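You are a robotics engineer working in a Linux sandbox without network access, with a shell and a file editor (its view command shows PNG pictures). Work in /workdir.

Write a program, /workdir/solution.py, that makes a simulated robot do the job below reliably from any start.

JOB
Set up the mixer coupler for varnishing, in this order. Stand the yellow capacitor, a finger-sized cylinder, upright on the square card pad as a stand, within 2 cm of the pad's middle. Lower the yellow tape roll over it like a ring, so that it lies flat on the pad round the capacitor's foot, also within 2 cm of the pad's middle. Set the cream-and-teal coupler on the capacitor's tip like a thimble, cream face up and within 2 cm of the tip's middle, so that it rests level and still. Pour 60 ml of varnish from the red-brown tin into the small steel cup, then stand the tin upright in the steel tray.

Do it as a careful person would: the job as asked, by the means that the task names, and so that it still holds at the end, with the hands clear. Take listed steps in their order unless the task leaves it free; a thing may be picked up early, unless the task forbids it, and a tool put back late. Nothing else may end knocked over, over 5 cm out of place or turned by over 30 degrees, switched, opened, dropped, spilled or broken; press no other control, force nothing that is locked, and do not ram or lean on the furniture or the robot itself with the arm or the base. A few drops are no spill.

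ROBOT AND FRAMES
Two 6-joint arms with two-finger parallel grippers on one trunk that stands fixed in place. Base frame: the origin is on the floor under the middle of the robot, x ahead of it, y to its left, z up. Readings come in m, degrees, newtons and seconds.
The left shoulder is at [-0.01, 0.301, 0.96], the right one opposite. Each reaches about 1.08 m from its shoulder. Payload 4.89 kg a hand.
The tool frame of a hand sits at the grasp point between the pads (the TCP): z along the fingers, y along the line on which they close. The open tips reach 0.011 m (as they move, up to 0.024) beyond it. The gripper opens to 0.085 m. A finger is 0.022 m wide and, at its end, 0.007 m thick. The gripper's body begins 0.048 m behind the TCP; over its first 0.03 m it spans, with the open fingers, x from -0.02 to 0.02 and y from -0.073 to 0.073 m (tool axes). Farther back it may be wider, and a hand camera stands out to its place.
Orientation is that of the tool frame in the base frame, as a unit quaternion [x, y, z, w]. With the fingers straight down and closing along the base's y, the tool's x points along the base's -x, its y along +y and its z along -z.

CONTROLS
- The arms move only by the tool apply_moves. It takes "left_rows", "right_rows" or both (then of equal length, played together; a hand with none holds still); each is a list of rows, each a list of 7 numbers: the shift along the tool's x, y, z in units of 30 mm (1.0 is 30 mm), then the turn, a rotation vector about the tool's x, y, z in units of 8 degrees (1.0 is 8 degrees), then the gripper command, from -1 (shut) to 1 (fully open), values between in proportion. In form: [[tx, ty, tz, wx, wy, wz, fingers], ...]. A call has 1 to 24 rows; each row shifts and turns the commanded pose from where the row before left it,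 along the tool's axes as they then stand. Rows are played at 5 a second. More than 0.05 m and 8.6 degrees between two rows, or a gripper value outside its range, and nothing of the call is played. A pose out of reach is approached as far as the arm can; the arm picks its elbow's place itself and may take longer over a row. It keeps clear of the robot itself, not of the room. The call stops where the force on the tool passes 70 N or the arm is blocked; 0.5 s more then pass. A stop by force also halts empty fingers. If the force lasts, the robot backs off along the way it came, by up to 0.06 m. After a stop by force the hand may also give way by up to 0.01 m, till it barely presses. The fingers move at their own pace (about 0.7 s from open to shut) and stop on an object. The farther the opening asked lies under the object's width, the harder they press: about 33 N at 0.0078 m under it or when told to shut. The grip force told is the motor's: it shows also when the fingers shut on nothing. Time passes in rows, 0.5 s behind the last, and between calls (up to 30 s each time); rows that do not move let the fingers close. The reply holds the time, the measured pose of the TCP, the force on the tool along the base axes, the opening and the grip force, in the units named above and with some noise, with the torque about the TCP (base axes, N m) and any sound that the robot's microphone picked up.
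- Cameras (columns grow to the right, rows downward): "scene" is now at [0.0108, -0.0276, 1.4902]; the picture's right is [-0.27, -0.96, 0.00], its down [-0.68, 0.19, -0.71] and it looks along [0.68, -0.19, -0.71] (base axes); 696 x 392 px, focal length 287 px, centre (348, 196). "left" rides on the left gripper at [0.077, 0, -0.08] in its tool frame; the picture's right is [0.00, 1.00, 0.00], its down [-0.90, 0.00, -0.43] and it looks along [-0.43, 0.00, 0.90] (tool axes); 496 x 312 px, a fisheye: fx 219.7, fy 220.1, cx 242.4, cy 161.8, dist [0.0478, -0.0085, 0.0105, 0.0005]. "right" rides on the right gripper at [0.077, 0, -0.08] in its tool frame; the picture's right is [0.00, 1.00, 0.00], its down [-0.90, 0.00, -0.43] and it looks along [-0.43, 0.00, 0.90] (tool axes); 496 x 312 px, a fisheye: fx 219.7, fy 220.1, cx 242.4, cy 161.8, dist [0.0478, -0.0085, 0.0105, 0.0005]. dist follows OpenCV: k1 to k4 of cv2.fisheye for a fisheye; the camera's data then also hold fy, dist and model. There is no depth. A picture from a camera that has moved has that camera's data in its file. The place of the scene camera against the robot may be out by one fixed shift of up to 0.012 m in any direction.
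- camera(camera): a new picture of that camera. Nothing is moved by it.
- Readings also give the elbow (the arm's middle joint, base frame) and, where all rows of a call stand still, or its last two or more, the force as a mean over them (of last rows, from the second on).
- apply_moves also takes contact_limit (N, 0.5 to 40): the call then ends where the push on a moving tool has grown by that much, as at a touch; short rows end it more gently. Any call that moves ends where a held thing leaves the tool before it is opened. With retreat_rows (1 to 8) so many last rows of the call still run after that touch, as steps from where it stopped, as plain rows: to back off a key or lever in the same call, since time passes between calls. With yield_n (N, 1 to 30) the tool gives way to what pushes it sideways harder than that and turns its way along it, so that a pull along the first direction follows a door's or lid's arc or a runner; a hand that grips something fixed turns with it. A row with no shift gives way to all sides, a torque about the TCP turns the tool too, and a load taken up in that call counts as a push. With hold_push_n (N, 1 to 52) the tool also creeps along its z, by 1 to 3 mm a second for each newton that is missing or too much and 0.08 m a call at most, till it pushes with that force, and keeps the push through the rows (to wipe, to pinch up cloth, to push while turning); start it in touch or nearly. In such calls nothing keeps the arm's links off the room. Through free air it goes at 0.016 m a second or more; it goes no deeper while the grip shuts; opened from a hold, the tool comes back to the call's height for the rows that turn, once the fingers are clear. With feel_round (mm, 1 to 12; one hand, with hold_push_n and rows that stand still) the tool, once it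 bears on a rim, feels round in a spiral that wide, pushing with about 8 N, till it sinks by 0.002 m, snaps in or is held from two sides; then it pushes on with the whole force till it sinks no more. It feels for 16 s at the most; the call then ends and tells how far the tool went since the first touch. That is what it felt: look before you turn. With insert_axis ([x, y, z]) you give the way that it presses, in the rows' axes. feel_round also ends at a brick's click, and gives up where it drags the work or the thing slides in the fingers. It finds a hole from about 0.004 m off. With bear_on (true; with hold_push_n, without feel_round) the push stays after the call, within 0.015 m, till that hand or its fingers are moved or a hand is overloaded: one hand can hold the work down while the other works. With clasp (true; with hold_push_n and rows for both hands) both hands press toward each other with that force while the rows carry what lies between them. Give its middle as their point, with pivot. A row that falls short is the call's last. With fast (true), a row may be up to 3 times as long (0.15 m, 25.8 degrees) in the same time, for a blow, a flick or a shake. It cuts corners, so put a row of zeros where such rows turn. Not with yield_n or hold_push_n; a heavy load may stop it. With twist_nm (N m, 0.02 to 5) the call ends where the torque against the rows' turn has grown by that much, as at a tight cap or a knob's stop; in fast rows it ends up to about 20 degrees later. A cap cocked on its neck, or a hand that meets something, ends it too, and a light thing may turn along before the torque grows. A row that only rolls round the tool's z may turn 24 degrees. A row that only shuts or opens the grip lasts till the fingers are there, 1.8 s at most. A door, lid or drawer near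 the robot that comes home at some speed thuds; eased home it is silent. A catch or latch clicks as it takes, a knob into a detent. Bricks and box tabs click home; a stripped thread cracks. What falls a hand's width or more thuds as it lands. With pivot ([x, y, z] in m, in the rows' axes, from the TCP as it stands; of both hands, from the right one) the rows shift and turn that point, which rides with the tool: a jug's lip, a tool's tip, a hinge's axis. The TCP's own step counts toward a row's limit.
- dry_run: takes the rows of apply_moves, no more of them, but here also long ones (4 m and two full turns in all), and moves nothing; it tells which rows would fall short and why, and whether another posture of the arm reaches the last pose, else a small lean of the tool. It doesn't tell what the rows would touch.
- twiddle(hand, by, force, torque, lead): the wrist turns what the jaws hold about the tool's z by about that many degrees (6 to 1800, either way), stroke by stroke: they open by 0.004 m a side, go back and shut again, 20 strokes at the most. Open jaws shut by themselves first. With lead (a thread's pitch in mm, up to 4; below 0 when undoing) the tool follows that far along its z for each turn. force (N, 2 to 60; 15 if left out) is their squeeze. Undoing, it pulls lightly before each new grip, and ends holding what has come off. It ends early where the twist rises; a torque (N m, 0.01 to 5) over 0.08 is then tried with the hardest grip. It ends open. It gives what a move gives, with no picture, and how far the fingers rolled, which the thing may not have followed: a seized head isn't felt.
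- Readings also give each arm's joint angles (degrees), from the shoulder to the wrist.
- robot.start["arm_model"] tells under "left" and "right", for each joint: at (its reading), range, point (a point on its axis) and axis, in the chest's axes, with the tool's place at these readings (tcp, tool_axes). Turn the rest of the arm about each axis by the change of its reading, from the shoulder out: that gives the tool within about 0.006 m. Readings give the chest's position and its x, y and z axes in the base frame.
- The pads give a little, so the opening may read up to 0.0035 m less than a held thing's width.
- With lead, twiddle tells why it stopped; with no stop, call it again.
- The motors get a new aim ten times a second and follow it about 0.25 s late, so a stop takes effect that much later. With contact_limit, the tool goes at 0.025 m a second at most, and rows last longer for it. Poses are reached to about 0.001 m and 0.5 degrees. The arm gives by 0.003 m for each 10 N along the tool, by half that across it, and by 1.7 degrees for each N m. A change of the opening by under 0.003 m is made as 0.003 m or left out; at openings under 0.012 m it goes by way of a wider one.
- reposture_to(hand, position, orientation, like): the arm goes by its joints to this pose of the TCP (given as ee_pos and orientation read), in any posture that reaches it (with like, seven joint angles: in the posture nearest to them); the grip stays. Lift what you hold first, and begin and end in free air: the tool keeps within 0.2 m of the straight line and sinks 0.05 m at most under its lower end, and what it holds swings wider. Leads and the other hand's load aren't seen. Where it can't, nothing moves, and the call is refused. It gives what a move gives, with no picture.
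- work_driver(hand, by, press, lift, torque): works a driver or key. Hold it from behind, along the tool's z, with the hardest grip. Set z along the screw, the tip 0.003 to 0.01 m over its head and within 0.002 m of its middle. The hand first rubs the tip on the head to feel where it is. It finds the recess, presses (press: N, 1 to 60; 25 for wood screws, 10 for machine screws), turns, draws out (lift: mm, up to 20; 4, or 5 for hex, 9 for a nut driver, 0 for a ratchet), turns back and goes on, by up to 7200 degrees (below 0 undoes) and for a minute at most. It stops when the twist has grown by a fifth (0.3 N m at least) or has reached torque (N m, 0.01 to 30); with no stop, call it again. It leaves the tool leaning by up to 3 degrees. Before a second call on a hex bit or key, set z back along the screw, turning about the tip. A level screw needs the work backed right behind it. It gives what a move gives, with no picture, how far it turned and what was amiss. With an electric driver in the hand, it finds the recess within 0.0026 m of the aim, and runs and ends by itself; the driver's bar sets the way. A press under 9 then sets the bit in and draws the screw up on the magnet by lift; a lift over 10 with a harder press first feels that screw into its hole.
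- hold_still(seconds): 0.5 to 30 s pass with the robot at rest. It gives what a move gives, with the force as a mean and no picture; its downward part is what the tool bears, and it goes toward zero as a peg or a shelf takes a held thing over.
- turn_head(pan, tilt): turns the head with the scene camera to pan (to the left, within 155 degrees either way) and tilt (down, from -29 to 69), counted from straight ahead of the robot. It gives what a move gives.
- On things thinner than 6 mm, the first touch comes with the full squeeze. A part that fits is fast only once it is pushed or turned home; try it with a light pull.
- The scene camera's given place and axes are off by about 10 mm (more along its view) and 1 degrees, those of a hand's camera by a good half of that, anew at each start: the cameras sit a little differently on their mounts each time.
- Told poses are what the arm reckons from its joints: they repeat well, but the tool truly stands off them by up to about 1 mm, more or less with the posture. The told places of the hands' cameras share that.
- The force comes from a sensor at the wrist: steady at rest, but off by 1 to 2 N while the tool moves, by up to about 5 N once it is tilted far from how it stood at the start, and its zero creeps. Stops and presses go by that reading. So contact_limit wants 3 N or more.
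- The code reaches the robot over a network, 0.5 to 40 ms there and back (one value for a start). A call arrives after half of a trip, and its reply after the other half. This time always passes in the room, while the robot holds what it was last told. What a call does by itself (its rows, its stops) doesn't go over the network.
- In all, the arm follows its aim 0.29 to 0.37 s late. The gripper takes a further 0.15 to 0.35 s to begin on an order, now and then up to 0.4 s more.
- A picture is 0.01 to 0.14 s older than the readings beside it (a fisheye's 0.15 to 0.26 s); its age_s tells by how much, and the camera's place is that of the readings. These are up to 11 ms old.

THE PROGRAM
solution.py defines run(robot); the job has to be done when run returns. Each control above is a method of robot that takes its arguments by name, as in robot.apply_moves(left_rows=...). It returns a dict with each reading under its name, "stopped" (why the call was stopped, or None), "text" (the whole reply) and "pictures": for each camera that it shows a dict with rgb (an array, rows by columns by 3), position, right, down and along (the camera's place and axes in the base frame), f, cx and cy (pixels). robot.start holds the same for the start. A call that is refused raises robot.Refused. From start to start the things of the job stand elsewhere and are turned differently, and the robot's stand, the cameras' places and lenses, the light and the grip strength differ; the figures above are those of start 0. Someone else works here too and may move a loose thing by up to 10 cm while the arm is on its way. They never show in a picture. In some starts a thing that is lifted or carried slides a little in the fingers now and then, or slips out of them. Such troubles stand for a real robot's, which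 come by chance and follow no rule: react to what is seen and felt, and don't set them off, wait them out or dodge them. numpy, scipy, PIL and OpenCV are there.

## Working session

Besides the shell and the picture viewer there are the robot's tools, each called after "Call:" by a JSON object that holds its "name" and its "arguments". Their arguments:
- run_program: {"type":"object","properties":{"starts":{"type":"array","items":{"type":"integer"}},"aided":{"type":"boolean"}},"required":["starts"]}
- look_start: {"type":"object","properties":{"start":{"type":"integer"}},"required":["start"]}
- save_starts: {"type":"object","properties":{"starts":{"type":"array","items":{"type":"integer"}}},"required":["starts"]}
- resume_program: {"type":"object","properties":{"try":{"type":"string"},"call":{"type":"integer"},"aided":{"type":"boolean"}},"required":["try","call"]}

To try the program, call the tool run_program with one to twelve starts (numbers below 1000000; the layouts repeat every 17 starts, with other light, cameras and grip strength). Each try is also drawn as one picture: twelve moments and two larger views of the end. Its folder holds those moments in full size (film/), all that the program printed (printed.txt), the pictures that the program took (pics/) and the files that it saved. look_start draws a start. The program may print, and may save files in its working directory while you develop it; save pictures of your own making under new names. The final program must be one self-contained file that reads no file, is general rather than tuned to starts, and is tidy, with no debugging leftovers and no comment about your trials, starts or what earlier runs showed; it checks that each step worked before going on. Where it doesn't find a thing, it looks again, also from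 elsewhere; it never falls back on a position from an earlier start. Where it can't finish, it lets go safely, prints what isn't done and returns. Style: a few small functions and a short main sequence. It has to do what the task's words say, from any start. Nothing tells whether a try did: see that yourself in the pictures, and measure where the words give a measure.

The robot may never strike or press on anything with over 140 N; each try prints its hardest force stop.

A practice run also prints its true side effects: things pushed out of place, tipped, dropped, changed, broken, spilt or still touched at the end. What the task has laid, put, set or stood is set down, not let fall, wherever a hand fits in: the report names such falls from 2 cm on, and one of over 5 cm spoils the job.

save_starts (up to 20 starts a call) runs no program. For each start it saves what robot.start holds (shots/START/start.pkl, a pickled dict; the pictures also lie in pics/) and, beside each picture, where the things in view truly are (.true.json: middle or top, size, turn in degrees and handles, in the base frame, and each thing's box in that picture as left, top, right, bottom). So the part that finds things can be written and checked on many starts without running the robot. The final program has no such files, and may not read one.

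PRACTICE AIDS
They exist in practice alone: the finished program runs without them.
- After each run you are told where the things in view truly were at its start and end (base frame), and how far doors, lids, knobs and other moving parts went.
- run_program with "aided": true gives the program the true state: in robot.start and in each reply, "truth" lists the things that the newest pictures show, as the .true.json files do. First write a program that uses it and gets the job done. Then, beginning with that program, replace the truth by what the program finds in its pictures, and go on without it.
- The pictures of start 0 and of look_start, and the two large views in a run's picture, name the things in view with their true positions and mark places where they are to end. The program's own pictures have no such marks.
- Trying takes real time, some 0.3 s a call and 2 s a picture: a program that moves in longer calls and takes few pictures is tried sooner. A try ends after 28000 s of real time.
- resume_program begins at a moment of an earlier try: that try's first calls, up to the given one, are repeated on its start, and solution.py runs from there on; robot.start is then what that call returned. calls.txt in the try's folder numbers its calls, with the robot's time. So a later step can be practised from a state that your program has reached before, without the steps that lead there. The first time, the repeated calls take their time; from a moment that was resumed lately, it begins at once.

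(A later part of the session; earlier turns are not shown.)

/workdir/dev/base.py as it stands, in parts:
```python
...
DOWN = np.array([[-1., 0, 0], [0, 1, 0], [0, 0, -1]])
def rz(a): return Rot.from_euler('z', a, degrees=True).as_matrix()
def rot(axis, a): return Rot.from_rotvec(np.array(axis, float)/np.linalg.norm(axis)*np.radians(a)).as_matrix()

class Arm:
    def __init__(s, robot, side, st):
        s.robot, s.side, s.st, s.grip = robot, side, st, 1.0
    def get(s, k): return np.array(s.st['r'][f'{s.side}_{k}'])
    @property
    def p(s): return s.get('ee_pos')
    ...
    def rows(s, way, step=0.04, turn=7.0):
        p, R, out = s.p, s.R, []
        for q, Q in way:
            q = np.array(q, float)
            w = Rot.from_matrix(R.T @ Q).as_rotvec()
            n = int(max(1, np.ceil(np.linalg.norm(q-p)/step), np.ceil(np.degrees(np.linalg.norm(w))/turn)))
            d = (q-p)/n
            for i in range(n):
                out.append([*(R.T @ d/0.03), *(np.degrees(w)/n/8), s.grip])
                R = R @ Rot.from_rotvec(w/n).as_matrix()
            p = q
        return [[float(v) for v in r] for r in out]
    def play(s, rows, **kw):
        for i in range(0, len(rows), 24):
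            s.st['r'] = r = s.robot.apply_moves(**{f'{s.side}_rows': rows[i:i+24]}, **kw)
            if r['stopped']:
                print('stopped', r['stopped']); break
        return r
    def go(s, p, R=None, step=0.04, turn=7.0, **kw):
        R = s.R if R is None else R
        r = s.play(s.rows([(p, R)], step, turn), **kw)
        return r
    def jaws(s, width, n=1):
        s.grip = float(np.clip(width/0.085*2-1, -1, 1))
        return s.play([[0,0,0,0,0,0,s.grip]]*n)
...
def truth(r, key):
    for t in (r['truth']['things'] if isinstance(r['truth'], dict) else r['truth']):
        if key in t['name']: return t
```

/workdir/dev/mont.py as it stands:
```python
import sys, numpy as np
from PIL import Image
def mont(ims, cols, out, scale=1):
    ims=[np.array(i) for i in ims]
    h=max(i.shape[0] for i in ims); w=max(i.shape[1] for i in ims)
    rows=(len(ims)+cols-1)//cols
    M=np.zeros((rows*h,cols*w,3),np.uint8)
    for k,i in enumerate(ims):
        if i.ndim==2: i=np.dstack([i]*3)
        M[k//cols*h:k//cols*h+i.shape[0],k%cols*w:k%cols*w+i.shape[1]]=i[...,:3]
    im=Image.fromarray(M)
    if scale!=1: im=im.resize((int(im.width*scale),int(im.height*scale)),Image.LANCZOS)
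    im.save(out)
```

View /workdir/pics/a.png

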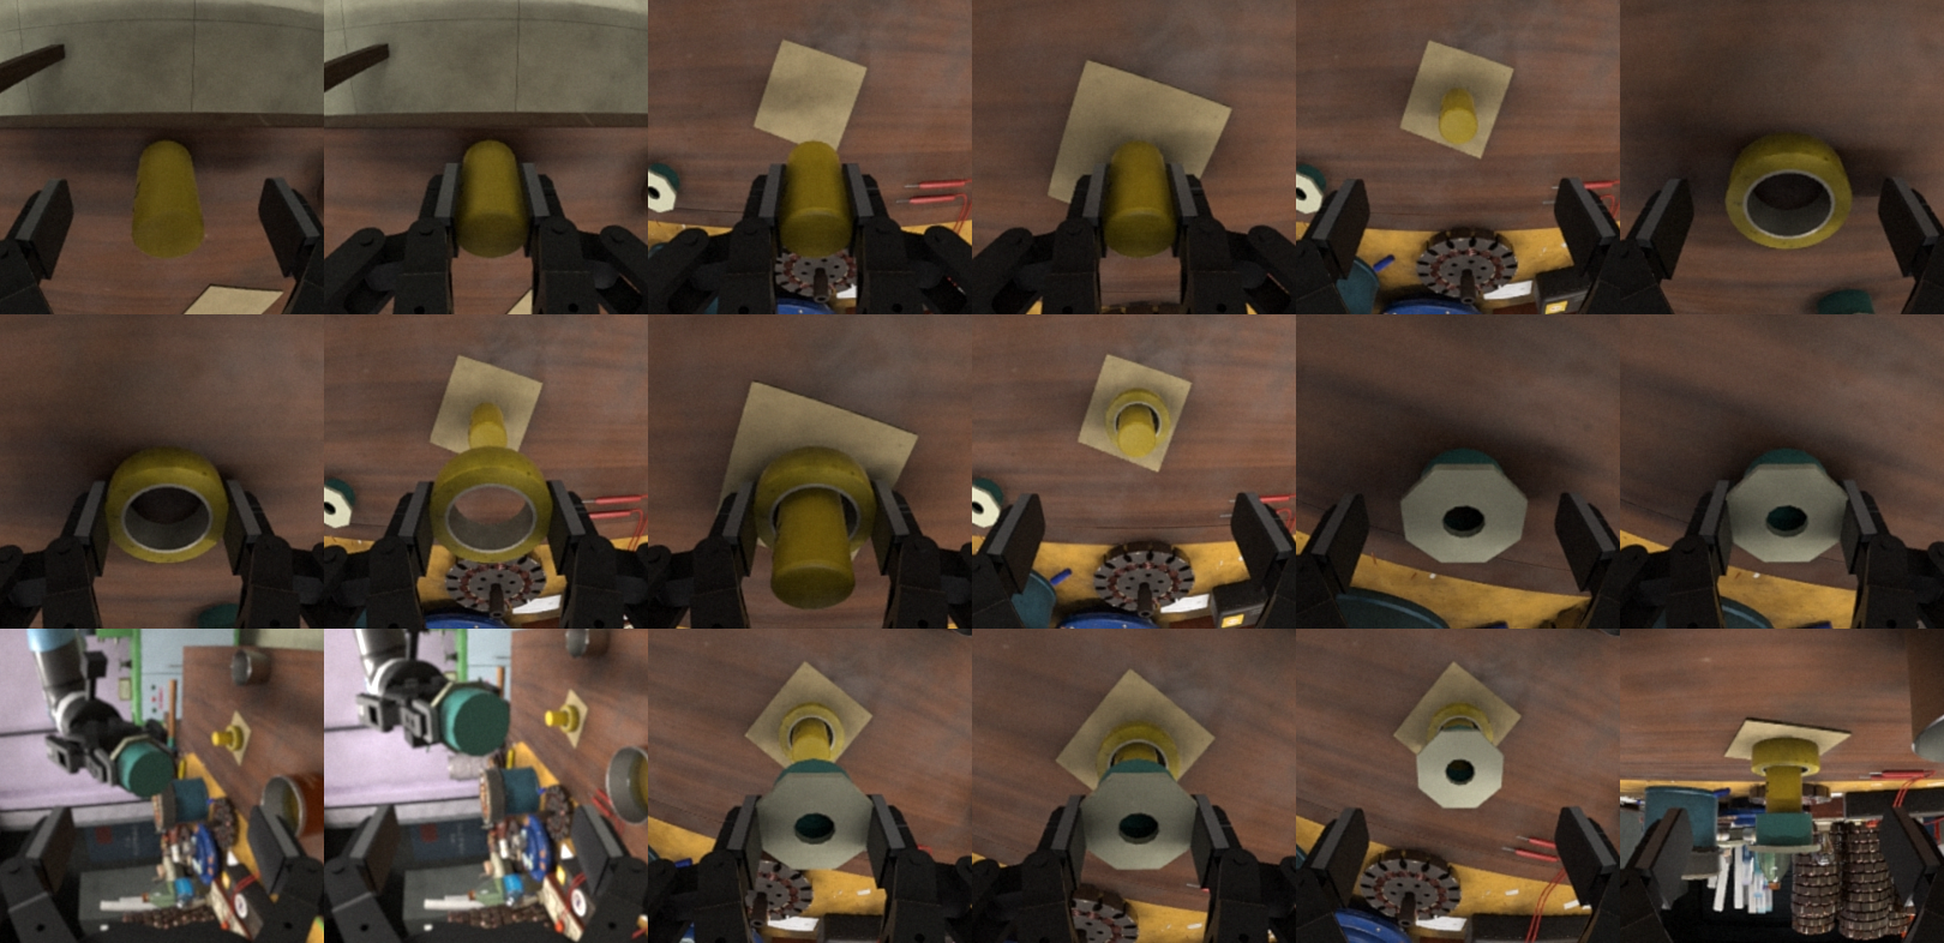

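View /workdir/runs/003_start0/film.png

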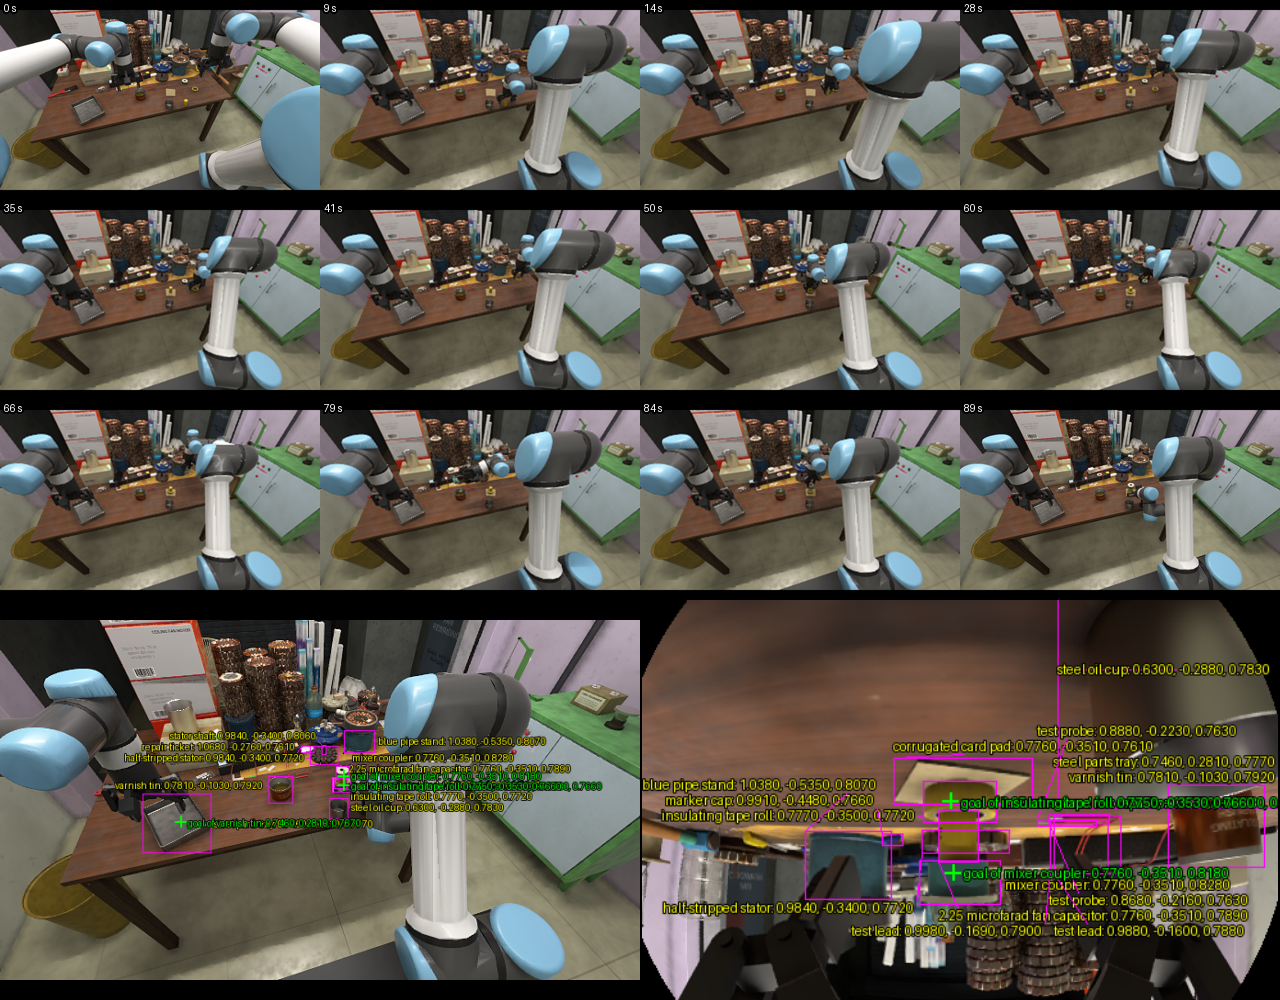

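```bash
cd /workdir; python3 - <<'E'
s=open('dev/base.py').read()
s=s.replace("s.robot, s.side, s.st, s.grip = robot, side, st, 1.0","s.robot, s.side, s.st, s.grip = robot, side, st, 1.0\n        s.cp, s.cR = s.p, s.R")
s=s.replace("p, R, out = s.p, s.R, []","p, R, out = s.cp, s.cR, []")
s=s.replace("            p = q\n","            p = q\n        s.cp, s.cR = p, R\n")
s=s.replace("print('stopped', r['stopped']); break","print('stopped', r['stopped']); s.cp, s.cR = s.p, s.R; break")
s=s.replace("R = s.R if R is None else R","R = s.cR if R is None else R")
s+='''
UP = np.array([0,0,1.])
def frame(az, tip):
    """tool x toward azimuth az when straight down; tipped toward it by tip degrees"""
    return rz(az) @ rot([0,1,0], tip) @ np.diag([1.,-1,-1])
'''
open('dev/base.py','w').write(s)
E
cat > dev/e3.py <<'E'
def run(robot):
    st = {'r': robot.start}
    L, R = Arm(robot, 'left', st), Arm(robot, 'right', st)
    T = {k: np.array(truth(robot.start, k)['centre']) for k in ['capac','pad','tape','coupler','varnish','cup','tray']}
    log = []
    def show(k, w=3):
        if w:
            r = robot.hold_still(seconds=w); st['r'] = r
        r = robot.camera(camera='left'); t = truth(r, 'varnish')
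        log.append((k, r['pictures']['left'], L.p, L.R, t))
        print(k, st['r']['time'], L.p, L.get('gripper_width'), L.get('grip_force'), L.get('contact_force'), L.get('wrist_torque'), t and {a:b for a,b in t.items() if a not in ('name','size')})
    R.go([0.5,-0.4,1.05], DOWN)
    tin, cup = T['varnish'], T['cup']
    az = -90; d = rz(az)[:,0]
    for o in (0.077, 0.12):
        L.go([*(tin-d*o)[:2], 0.87], frame(az, 0)); show('tin', 0)
    for o in (0.077, 0.12):
        L.go([*(cup-d*o)[:2], 0.87], frame(az, 0)); show('cup', 0)
    Q = frame(az, -45)
    g = np.array([*tin[:2], 0.803])
    L.go(g+[0,0,0.08], Q); show('over')
    print(st['r']['text'])
    L.go(g, Q, step=0.005, contact_limit=5); show('around')
    L.jaws(0); show('shut')
    L.go(g+[0,0,0.08], Q, step=0.01)
    for i in range(3): show('lifted')
    show('lifted', 15)
    lip = Q.T @ (d*0.039 + UP*0.022)
    def at(th):
        P = frame(az, th-45)
        return np.array([*cup[:2], 0.805+0.008+0.02/np.tan(np.radians(max(th,25)))+0.03*max(0,25-th)/25]) - d*0.011 - P@lip, P
    L.go(*at(0), step=0.015)
    L.play(L.rows([at(t) for t in range(0,31,3)]))
    for th in range(30, 68, 4):
        L.play(L.rows([at(th)], turn=1)); show(f'tilt {th}')
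    show('wait', 6)
    L.play(L.rows([at(t) for t in range(th,-1,-3)]+[at(0)]))
    L.go(g+[0,0,0.08], Q, step=0.015)
    for i in range(3): show('lifted')
    show('lifted', 15)
    g = np.array([*T['tray'][:2], 0.803])
    L.go(g+[0,0,0.08], Q, step=0.015)
    L.go(g+[0,0,0.02], Q, step=0.015)
    L.go(g-[0,0,0.01], Q, step=0.003, contact_limit=5); show('down')
    L.jaws(0.085)
    L.go(g+[0,0,0.08], Q, step=0.015); show('left')
    tin = T['tray']
    for o in (0.077, 0.12):
        L.go([*(tin-d*o)[:2], 0.87], frame(az, 0)); show('tin', 0)
    for o in (0.077, 0.12):
        L.go([*(cup-d*o)[:2], 0.87], frame(az, 0)); show('cup', 0)
    pickle.dump(log, open('log.pkl','wb'))
E
cat dev/base.py dev/e3.py > solution.py
```

```text
(no output)
```

Call:
{"name": "run_program", "arguments": {"starts": [14], "aided": true}}

```text
start 14: the program ran to its end; ended at 178 s after 88 calls; force stops 0; side effects: varnish tin tipped; spilled 108 ml or g; something was spilt; picture: runs/004_start14/film.png
truly, at the start (base frame, m): 2.25 microfarad fan capacitor middle [0.727, -0.261, 0.786], turned -72.0 degrees; corrugated card pad middle [0.741, -0.067, 0.761], turned 3.0 degrees; insulating tape roll middle [0.889, -0.319, 0.769], turned -123.0 degrees; mixer coupler middle [0.67, -0.173, 0.773], turned -128.0 degrees; varnish tin middle [0.682, 0.17, 0.792], turned -167.0 degrees; steel oil cup middle [0.817, 0.197, 0.783], turned -169.0 degrees; steel parts tray middle [0.727, 0.525, 0.777], turned -23.0 degrees; test probe middle [0.918, -0.166, 0.763], turned 0.0 degrees; test probe middle [0.938, -0.173, 0.763], turned 0.0 degrees; stator shaft middle [1.034, -0.29, 0.806], slid to 0.0 (shut 0.0, open 0.01)
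truly, at the end (base frame, m): 2.25 microfarad fan capacitor middle [0.727, -0.261, 0.786], turned -72.0 degrees; corrugated card pad middle [0.741, -0.067, 0.761], turned 3.0 degrees; insulating tape roll middle [0.889, -0.319, 0.769], turned -123.0 degrees; mixer coupler middle [0.67, -0.173, 0.773], turned -128.0 degrees; varnish tin middle [0.721, 0.519, 0.805], turned -180.0 degrees; steel oil cup middle [0.816, 0.176, 0.783], turned -168.0 degrees; steel parts tray middle [0.727, 0.525, 0.777], turned -23.0 degrees; spare black lead middle [0.985, 0.207, 0.762]; screw packet middle [1.025, 0.25, 0.768], turned -65.0 degrees; charging cable middle [1.006, 0.056, 0.789]; paint brush middle [1.07, 0.55, 0.768], turned -70.0 degrees; mobile phone middle [1.1, 0.088, 0.814], turned -107.0 degrees; spares carton middle [1.202, 0.262, 0.825], turned -90.0 degrees; steel mixer jar middle [1.204, 0.278, 0.951], turned -90.0 degrees; sound bar middle [1.072, -0.004, 0.785], turned -82.0 degrees
truly, parts that move: stator shaft slides from 0 (shut) to 10 (open) mm: 0 at the start, 0 to 0 on the way, 0 at the end
 [0.818, 0.256, 0.834], 'yaw': -162.0, 'tilt': 6, 'foot_top_z': [0.797, 0.872]}
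tilt 62 106.0 [0.8174 0.2453 0.8495] 0.0799 16.3 [-0.3 -0.6  2. ] [-0.01 -0.07 -0.01] {'centre': [0.817, 0.255, 0.835], 'yaw': -162.0, 'tilt': 5, 'foot_top_z': [0.798, 0.872]}
tilt 66 111.0 [0.8174 0.2439 0.8501] 0.0799 16.0 [-0.5 -0.3  1.7] [-0.06 -0.1  -0.03] {'centre': [0.817, 0.254, 0.836], 'yaw': -162.0, 'tilt': 4, 'foot_top_z': [0.8, 0.872]}
wait 117.5 [0.8174 0.2439 0.8501] 0.0799 16.4 [-0.3 -0.5  1.7] [-0.04 -0.06 -0.02] {'centre': [0.817, 0.254, 0.836], 'yaw': -162.0, 'tilt': 4, 'foot_top_z': [0.8, 0.872]}
lifted 129.4 [0.6822 0.1706 0.8834] 0.0799 16.2 [-1.4  2.6 -0.5] [-0.2  -0.14  0.07] {'centre': [0.682, 0.162, 0.868], 'yaw': -173.0, 'tilt': 70, 'foot_top_z': [0.807, 0.929]}
lifted 132.9 [0.6822 0.1706 0.8834] 0.0799 16.5 [-1.2  2.5 -0.2] [-0.16 -0.13  0.05] {'centre': [0.682, 0.162, 0.868], 'yaw': -173.0, 'tilt': 70, 'foot_top_z': [0.807, 0.929]}
lifted 136.4 [0.6822 0.1706 0.8834] 0.0799 15.7 [-1.2  2.5 -0.2] [-0.16 -0.12  0.05] {'centre': [0.682, 0.162, 0.868], 'yaw': -173.0, 'tilt': 70, 'foot_top_z': [0.807, 0.929]}
lifted 151.9 [0.6822 0.1706 0.8834] 0.0799 16.3 [-1.2  2.5 -0.4] [-0.18 -0.13  0.05] {'centre': [0.682, 0.162, 0.868], 'yaw': -173.0, 'tilt': 70, 'foot_top_z': [0.807, 0.929]}
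stopped stopped in row 7 (left hand): the force on the tool changed by as much as was asked; the commanded pose now lies on the row's line, as far along as the tool got
down 164.3 [0.727  0.5267 0.815 ] 0.0799 16.0 [-1.3  2.2  0.1] [-0.12 -0.13  0.05] {'centre': [0.727, 0.517, 0.808], 'yaw': -180.0, 'tilt': 90, 'foot_top_z': [0.755, 0.861]}
left 170.5 [0.727  0.524  0.8841] 0.0851 0.0 [-1.4  2.2  0.7] [-0.13 -0.15  0.07] {'centre': [0.721, 0.519, 0.805], 'yaw': -180.0, 'tilt': 90, 'foot_top_z': [0.757, 0.854]}
tin 172.7 [0.7275 0.6006 0.8709] 0.0851 0.0 [ 0.6 -0.2  0.1] [ 0.02  0.05 -0.01] {'centre': [0.721, 0.519, 0.805], 'yaw': -180.0, 'tilt': 90, 'foot_top_z': [0.757, 0.854]}
tin 173.8 [0.7271 0.644  0.8713] 0.0851 0.1 [0.3 0.1 0.1] [-0.04  0.03 -0.01] {'centre': [0.721, 0.519, 0.805], 'yaw': -180.0, 'tilt': 90, 'foot_top_z': [0.757, 0.854]}
cup 176.5 [0.8157 0.2721 0.8703] 0.0851 0.1 [0.3 0.5 0.2] [-0.09  0.02 -0.01] {'centre': [0.721, 0.519, 0.805], 'yaw': -180.0, 'tilt': 90, 'foot_top_z': [0.757, 0.854]}
cup 177.6 [0.8161 0.3159 0.8704] 0.0851 0.0 [ 0.5 -0.4  0.3] [0.05 0.08 0.  ] {'centre': [0.721, 0.519, 0.805], 'yaw': -180.0, 'tilt': 90, 'foot_top_z': [0.757, 0.854]}
```

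```bash
cd /workdir; grep -v '^\(left\|right\|chest\|head\)' runs/004_start14/printed.txt | cut -c1-190 | head -24; python3 -c "
import pickle,sys,glob; sys.path.insert(0,'dev')
from mont import mont
log=pickle.load(open('runs/004_start14/log.pkl','rb'))
print([l[0] for l in log])
mont([l[1]['rgb'][:,80:410] for l in log[:8]+log[10:20]],6,'pics/a.png',1)
"
```

```text
tin 4.9 [0.6822 0.2475 0.8698] 0.0851 0.1 [0.2 0.2 0.1] [-0.03  0.01 -0.03] {'centre': [0.682, 0.17, 0.792], 'yaw': -167.0, 'tilt': 0, 'foot_top_z': [0.76, 0.825]}
tin 6.0 [0.6822 0.2902 0.8707] 0.0851 0.1 [ 0.2 -1.   0.1] [ 0.13  0.02 -0.01] {'centre': [0.682, 0.17, 0.792], 'yaw': -167.0, 'tilt': 0, 'foot_top_z': [0.76, 0.825]}
cup 7.5 [0.8168 0.2737 0.87  ] 0.0851 0.1 [-0.1  0.1 -0.3] [-0.07 -0.03 -0.03] {'centre': [0.682, 0.17, 0.792], 'yaw': -167.0, 'tilt': 0, 'foot_top_z': [0.76, 0.825]}
cup 8.6 [0.8164 0.3177 0.8703] 0.0851 0.0 [ 0.1 -0.3  0.4] [ 0.03 -0.01 -0.02] {'centre': [0.682, 0.17, 0.792], 'yaw': -167.0, 'tilt': 0, 'foot_top_z': [0.76, 0.825]}
over 14.2 [0.6825 0.1706 0.8838] 0.0851 0.1 [-1.4  2.5  0.9] [-0.13 -0.15  0.09] {'centre': [0.682, 0.17, 0.792], 'yaw': -167.0, 'tilt': 0, 'foot_top_z': [0.76, 0.825]}
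time: 14.2
around 21.5 [0.6821 0.1703 0.8044] 0.0851 0.1 [-1.5  2.2  0.8] [-0.12 -0.18  0.1 ] {'centre': [0.682, 0.17, 0.792], 'yaw': -167.0, 'tilt': 0, 'foot_top_z': [0.76, 0.825]}
shut 26.9 [0.6821 0.1703 0.8045] 0.0818 20.0 [-1.8  2.4  1. ] [-0.12 -0.2   0.09] {'centre': [0.682, 0.17, 0.792], 'yaw': -167.0, 'tilt': 0, 'foot_top_z': [0.76, 0.825]}
lifted 32.7 [0.6817 0.1706 0.8847] 0.0818 19.6 [-1.7  2.3 -1.3] [-0.13 -0.17  0.09] {'centre': [0.682, 0.17, 0.873], 'yaw': -167.0, 'tilt': 0, 'foot_top_z': [0.84, 0.905]}
lifted 36.3 [0.6817 0.1706 0.8847] 0.0818 19.1 [-1.9  2.1 -1.2] [-0.12 -0.2   0.12] {'centre': [0.682, 0.17, 0.873], 'yaw': -167.0, 'tilt': 0, 'foot_top_z': [0.84, 0.905]}
lifted 39.8 [0.6817 0.1706 0.8847] 0.0818 20.1 [-1.3  2.2 -1.2] [-0.13 -0.14  0.07] {'centre': [0.682, 0.17, 0.873], 'yaw': -167.0, 'tilt': 0, 'foot_top_z': [0.84, 0.905]}
lifted 55.3 [0.6817 0.1706 0.8847] 0.0818 19.7 [-1.6  2.4 -1.3] [-0.15 -0.17  0.09] {'centre': [0.682, 0.17, 0.873], 'yaw': -167.0, 'tilt': 0, 'foot_top_z': [0.84, 0.905]}
tilt 30 65.4 [0.8176 0.253  0.8514] 0.0799 16.7 [0.2 1.1 2.8] [-0.15  0.01 -0.01] {'centre': [0.818, 0.256, 0.837], 'yaw': -162.0, 'tilt': 2, 'foot_top_z': [0.802, 0.871]}
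tilt 34 70.6 [0.8178 0.2533 0.8486] 0.0799 16.7 [0.3 1.5 2.8] [-0.12 -0.11  0.02] {'centre': [0.818, 0.257, 0.833], 'yaw': -162.0, 'tilt': 8, 'foot_top_z': [0.793, 0.873]}
tilt 38 75.6 [0.8175 0.2529 0.8482] 0.0799 16.8 [0.  1.5 2.7] [-0.2  -0.03 -0.02] {'centre': [0.817, 0.257, 0.833], 'yaw': -162.0, 'tilt': 9, 'foot_top_z': [0.792, 0.873]}
tilt 42 80.5 [0.8173 0.2526 0.8475] 0.0799 16.5 [0.2 0.5 2.1] [-0.11  0.02 -0.02] {'centre': [0.817, 0.257, 0.832], 'yaw': -162.0, 'tilt': 10, 'foot_top_z': [0.792, 0.873]}
tilt 46 85.5 [0.8172 0.2516 0.8472] 0.0799 16.2 [0.2 0.7 2.9] [-0.13  0.03 -0.01] {'centre': [0.817, 0.257, 0.832], 'yaw': -162.0, 'tilt': 11, 'foot_top_z': [0.79, 0.873]}
tilt 50 90.7 [0.8174 0.2508 0.8481] 0.0799 16.0 [0.2 0.  1.7] [-0.08 -0.01  0.01] {'centre': [0.817, 0.257, 0.833], 'yaw': -162.0, 'tilt': 9, 'foot_top_z': [0.792, 0.873]}
tilt 54 95.7 [0.8173 0.2494 0.8485] 0.0799 16.7 [0.4 0.  1.6] [-0.09  0.02  0.  ] {'centre': [0.817, 0.257, 0.833], 'yaw': -162.0, 'tilt': 8, 'foot_top_z': [0.794, 0.873]}
tilt 58 100.8 [0.8178 0.2478 0.8493] 0.0799 16.9 [-0.1  0.1  0.6] [-0.08 -0.01 -0.01] {'centre': [0.818, 0.256, 0.834], 'yaw': -162.0, 'tilt': 6, 'foot_top_z': [0.797, 0.872]}
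tilt 62 106.0 [0.8174 0.2453 0.8495] 0.0799 16.3 [-0.3 -0.6  2. ] [-0.01 -0.07 -0.01] {'centre': [0.817, 0.255, 0.835], 'yaw': -162.0, 'tilt': 5, 'foot_top_z': [0.798, 0.872]}
tilt 66 111.0 [0.8174 0.2439 0.8501] 0.0799 16.0 [-0.5 -0.3  1.7] [-0.06 -0.1  -0.03] {'centre': [0.817, 0.254, 0.836], 'yaw': -162.0, 'tilt': 4, 'foot_top_z': [0.8, 0.872]}
wait 117.5 [0.8174 0.2439 0.8501] 0.0799 16.4 [-0.3 -0.5  1.7] [-0.04 -0.06 -0.02] {'centre': [0.817, 0.254, 0.836], 'yaw': -162.0, 'tilt': 4, 'foot_top_z': [0.8, 0.872]}
lifted 129.4 [0.6822 0.1706 0.8834] 0.0799 16.2 [-1.4  2.6 -0.5] [-0.2  -0.14  0.07] {'centre': [0.682, 0.162, 0.868], 'yaw': -173.0, 'tilt': 70, 'foot_top_z': [0.807, 0.929]}
['tin', 'tin', 'cup', 'cup', 'over', 'around', 'shut', 'lifted', 'lifted', 'lifted', 'lifted', 'tilt 30', 'tilt 34', 'tilt 38', 'tilt 42', 'tilt 46', 'tilt 50', 'tilt 54', 'tilt 58', 'tilt 62', 'tilt 66', 'wait', 'lifted', 'lifted', 'lifted', 'lifted', 'down', 'left', 'tin', 'tin', 'cup', 'cup']
```

View /workdir/pics/a.png

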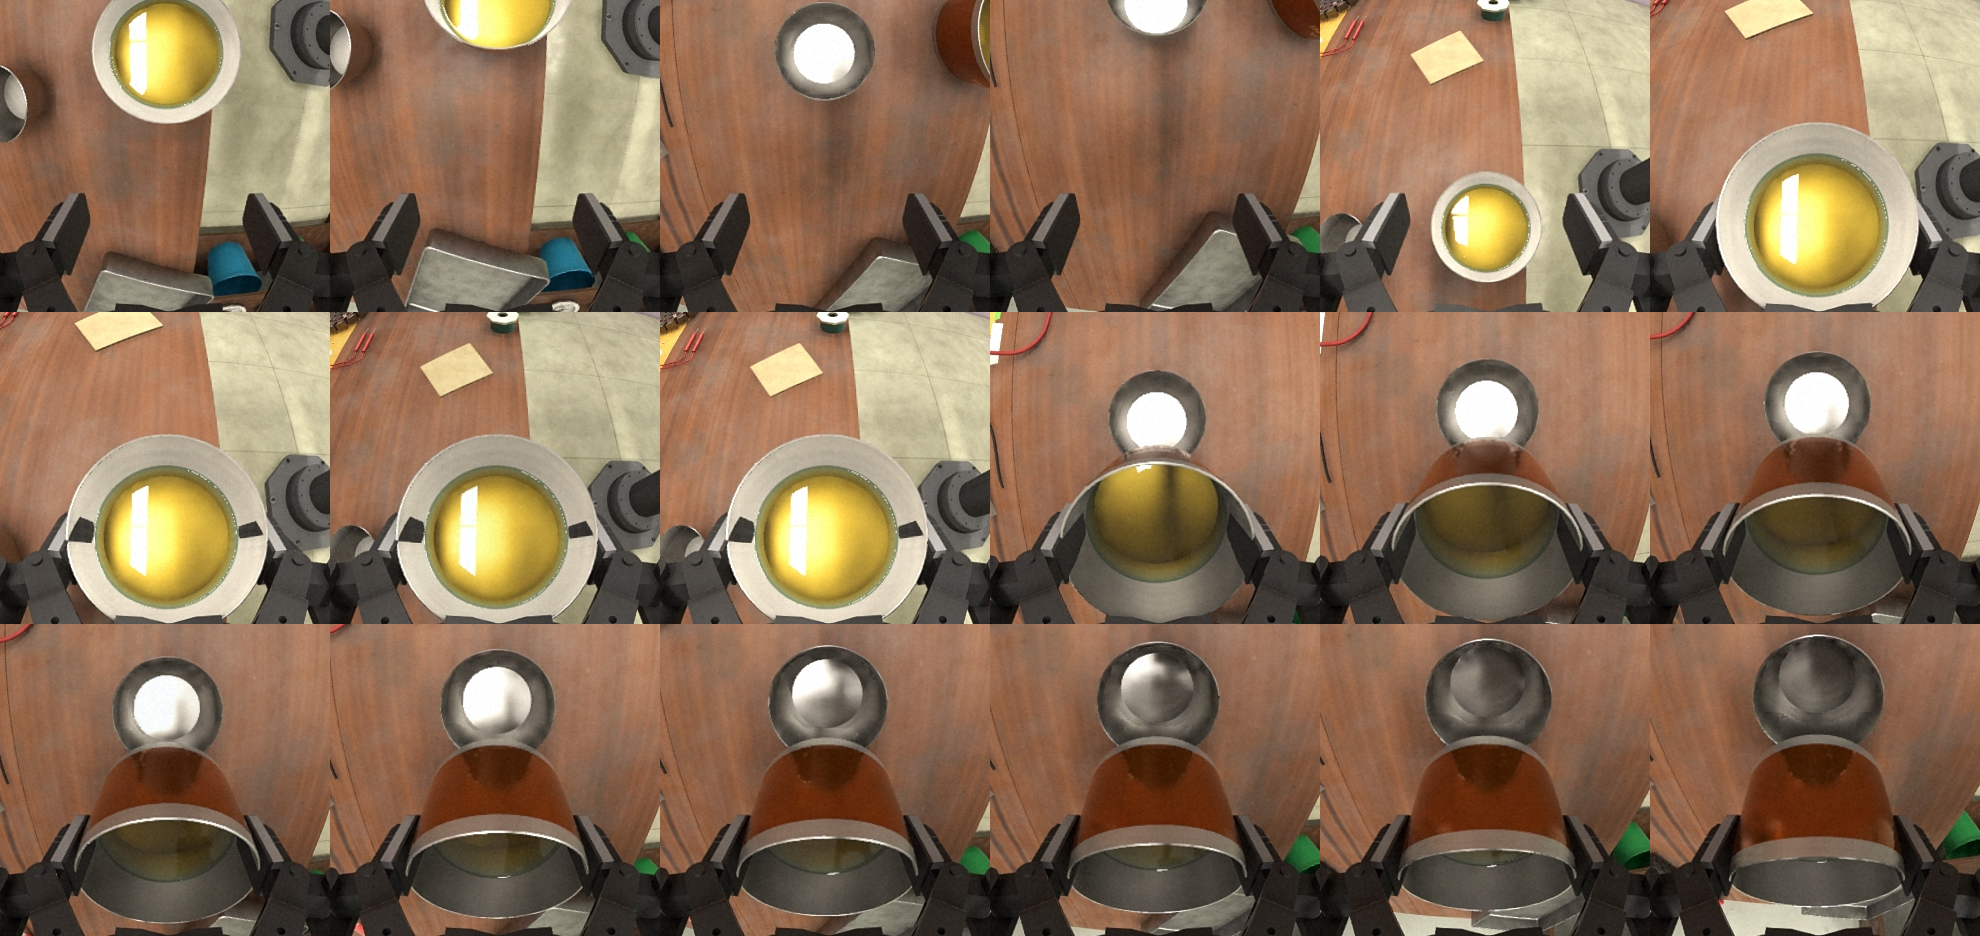

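View /workdir/runs/004_start14/film.png

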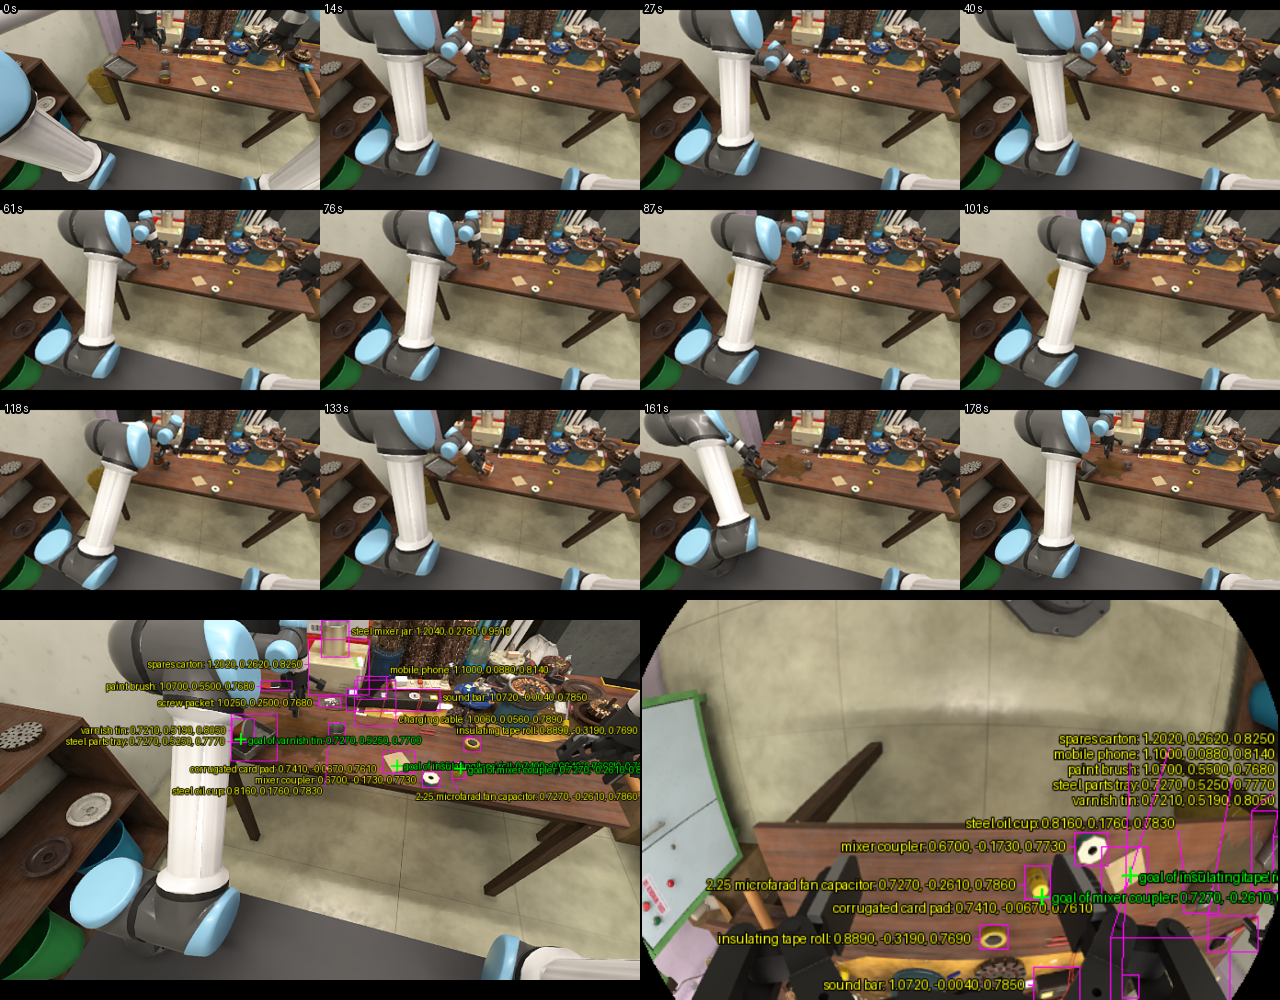

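```bash
cd /workdir; cat runs/004_start14/calls.txt | sed -n 14,45p
```

```text
14 21.5 s hold_still
15 21.5 s camera
16 23.4 s apply_moves
17 26.9 s hold_still
18 27.0 s camera
19 29.2 s apply_moves
20 32.7 s hold_still
21 32.7 s camera
22 36.3 s hold_still
23 36.3 s camera
24 39.8 s hold_still
25 39.8 s camera
26 55.3 s hold_still
27 55.3 s camera
28 58.2 s apply_moves
29 61.0 s apply_moves
30 61.9 s apply_moves
31 65.4 s hold_still
32 65.4 s camera
33 67.1 s apply_moves
34 70.6 s hold_still
35 70.6 s camera
36 72.0 s apply_moves
37 75.6 s hold_still
38 75.6 s camera
39 77.0 s apply_moves
40 80.5 s hold_still
41 80.5 s camera
42 82.0 s apply_moves
43 85.5 s hold_still
44 85.5 s camera
45 87.2 s apply_moves
```

```bash
cd /workdir; cat > dev/e4.py <<'E'
def run(robot):
    st = {'r': robot.start}
    L, R = Arm(robot, 'left', st), Arm(robot, 'right', st)
    L.grip = -1
    log = []
    def show(k, w=1):
        if w:
            r = robot.hold_still(seconds=w); st['r'] = r
        r = robot.camera(camera='left'); t = truth(r, 'varnish')
        log.append((k, r['pictures']['left'], L.p, L.R, t))
        print(k, st['r']['time'], L.p, L.get('gripper_width'), L.get('grip_force'), L.get('contact_force'), t and [t[a] for a in ('centre','yaw','tilt')])
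    st['r'] = robot.hold_still(seconds=0.5); L.cp, L.cR = L.p, L.R
    for th in [0,5,10,15,20,25,30,35,40,30,20,10,0]:
        L.go(L.cp, frame(-90, th-45), turn=2); show(th)
    pickle.dump(log, open('log.pkl','wb'))
E
python3 - <<'E'
s=open('/workdir/dev/base.py').read()
s=s.replace("        s.cp, s.cR = s.p, s.R\n    def get","        if 'left_ee_pos' not in st['r']: st['r'] = robot.hold_still(seconds=0.5)\n        s.cp, s.cR = s.p, s.R\n    def get")
open('/workdir/dev/base.py','w').write(s)
E
cat dev/base.py dev/e4.py > solution.py
```

```text
(no output)
```

Call:
{"name": "resume_program", "arguments": {"try": "004_start14", "call": 26, "aided": true}}

```text
start 14: the program ran to its end; ended at 94 s after 40 calls; force stops 0; side effects: varnish tin is still touched; picture: runs/005_start14/film.png
truly, at the start (base frame, m): 2.25 microfarad fan capacitor middle [0.727, -0.261, 0.786], turned -72.0 degrees; corrugated card pad middle [0.741, -0.067, 0.761], turned 3.0 degrees; insulating tape roll middle [0.889, -0.319, 0.769], turned -123.0 degrees; mixer coupler middle [0.67, -0.173, 0.773], turned -128.0 degrees; varnish tin middle [0.682, 0.17, 0.792], turned -167.0 degrees; steel oil cup middle [0.817, 0.197, 0.783], turned -169.0 degrees; steel parts tray middle [0.727, 0.525, 0.777], turned -23.0 degrees; test probe middle [0.918, -0.166, 0.763], turned 0.0 degrees; test probe middle [0.938, -0.173, 0.763], turned 0.0 degrees; stator shaft middle [1.034, -0.29, 0.806], slid to 0.0 (shut 0.0, open 0.01)
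truly, at the end (base frame, m): 2.25 microfarad fan capacitor middle [0.727, -0.261, 0.786], turned -72.0 degrees; corrugated card pad middle [0.741, -0.067, 0.761], turned 3.0 degrees; insulating tape roll middle [0.889, -0.319, 0.769], turned -123.0 degrees; mixer coupler middle [0.67, -0.173, 0.773], turned -128.0 degrees; varnish tin middle [0.683, 0.17, 0.873], turned -167.0 degrees; steel oil cup middle [0.817, 0.197, 0.783], turned -169.0 degrees; steel parts tray middle [0.727, 0.525, 0.777], turned -23.0 degrees; spare black lead middle [0.985, 0.207, 0.762]; charging cable plug middle [1.019, 0.112, 0.814], turned -107.0 degrees; charging cable middle [1.006, 0.056, 0.789]; screw packet middle [1.025, 0.25, 0.768], turned -65.0 degrees; slot paper offcut middle [1.021, -0.003, 0.76], its own corners [[1.007, 0.011, 0.76], [1.018, -0.023, 0.76], [1.035, -0.018, 0.76], [1.024, 0.016, 0.76]], 100% lying open; slot paper offcut middle [1.018, -0.041, 0.76], its own corners [[0.998, -0.031, 0.76], [1.026, -0.062, 0.76], [1.038, -0.051, 0.76], [1.01, -0.02, 0.76]], 100% lying open; test probe middle [0.918, -0.166, 0.763], turned 0.0 degrees; mobile phone middle [1.1, 0.088, 0.814], turned -107.0 degrees; sound bar middle [1.072, -0.004, 0.785], turned -82.0 degrees
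truly, parts that move: stator shaft slides from 0 (shut) to 10 (open) mm: 0 at the start, 0 to 0 on the way, 0 at the end
0 58.7 [0.6816 0.1708 0.8847] 0.0818 19.7 [-1.5  2.6 -1.4] [[0.682, 0.17, 0.873], -167.0, 0]
5 61.5 [0.6821 0.1702 0.8845] 0.0818 19.9 [-0.8  2.3 -1.1] [[0.682, 0.171, 0.872], -167.0, 5]
10 64.2 [0.6821 0.17   0.885 ] 0.0818 19.7 [-0.7  2.  -1.6] [[0.682, 0.172, 0.873], -167.0, 10]
15 67.0 [0.6821 0.1699 0.8847] 0.0818 20.0 [-0.4  1.7 -1.3] [[0.682, 0.173, 0.873], -167.0, 15]
20 70.0 [0.6818 0.1702 0.8846] 0.0818 19.6 [-0.1  1.5 -1.4] [[0.682, 0.174, 0.873], -168.0, 20]
25 72.7 [0.6816 0.1703 0.8847] 0.0818 19.9 [-0.5  1.2 -1.2] [[0.682, 0.175, 0.874], -168.0, 25]
30 75.5 [0.6823 0.1701 0.8846] 0.0818 19.7 [-0.1  0.8 -1.9] [[0.683, 0.176, 0.874], -169.0, 30]
35 78.3 [0.6821 0.1701 0.885 ] 0.0818 19.4 [-0.1  0.3 -1.9] [[0.682, 0.177, 0.875], -169.0, 35]
40 81.0 [0.6819 0.1704 0.8846] 0.0818 19.7 [ 0.  -0.3 -1.7] [[0.682, 0.178, 0.875], -170.0, 40]
30 84.2 [0.6819 0.1706 0.8846] 0.0818 19.6 [ 0.1  0.6 -1.9] [[0.682, 0.176, 0.874], -169.0, 30]
20 87.4 [0.682  0.1702 0.8849] 0.0818 19.9 [-0.3  1.2 -1.3] [[0.682, 0.174, 0.873], -168.0, 20]
10 90.6 [0.6821 0.1708 0.8846] 0.0818 19.6 [-1.   1.5 -1.6] [[0.682, 0.172, 0.873], -167.0, 10]
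0 94.0 [0.6825 0.1703 0.8847] 0.0818 19.3 [-1.5  2.5 -1.4] [[0.683, 0.17, 0.873], -167.0, 0]
```

```bash
cd /workdir; cat > dev/e5.py <<'E'
def run(robot):
    st = {'r': robot.start}
    L, R = Arm(robot, 'left', st), Arm(robot, 'right', st)
    L.grip = -1
    log = []
    def show(k, w=1):
        if w:
            r = robot.hold_still(seconds=w); st['r'] = r
        r = robot.camera(camera='left'); t = truth(r, 'varnish')
        log.append((k, r['pictures']['left'], L.p, L.R, t))
        print(k, st['r']['time'], L.p, L.get('gripper_width'), L.get('grip_force'), L.get('contact_force'), t and [t[a] for a in ('centre','yaw','tilt')])
    cup = np.array([0.817,0.197,0.783]); tray = np.array([0.727,0.525,0])
    az = -90; d = rz(az)[:,0]
    Q = frame(az, -45)
    g = L.p.copy()
    lip = Q.T @ (d*0.042 + UP*0.021)
    def at(th):
        P = frame(az, th-45); t = np.radians(max(th,1))
        h = min((0.009+0.02*np.cos(t))/np.sin(t), 0.012+0.065*np.cos(t))
        return np.array([*cup[:2], 0.805+h]) - d*0.012 - P@lip, P
    show('start')
    L.go(*at(0), step=0.015); show(0)
    L.play(L.rows([at(t) for t in range(0,41,2)]))
    for th in range(40, 72, 3):
        L.play(L.rows([at(th)], turn=1)); show(f'tilt {th}', 0); show(f'tilt {th}', 3)
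    show('wait', 6)
    L.play(L.rows([at(t) for t in range(th,-1,-3)]+[at(0)])); show(0)
    g = np.array([*tray[:2], 0.803])
    L.go(g+[0,0,0.08], Q, step=0.015)
    L.go(g+[0,0,0.02], Q, step=0.015)
    L.go(g-[0,0,0.01], Q, step=0.003, contact_limit=5); show('down')
    L.jaws(0.085)
    L.go(g+[0,0,0.08], Q, step=0.015); show('left')
    for o, a in ((0.07,0), (0.04,0), (0.03,-20), (0,-45)):
        L.go([*(cup-d*o)[:2], 0.86], frame(az, a)); show('cup', 0)
    pickle.dump(log, open('log.pkl','wb'))
E
cat dev/base.py dev/e5.py > solution.py
```

```text
(no output)
```

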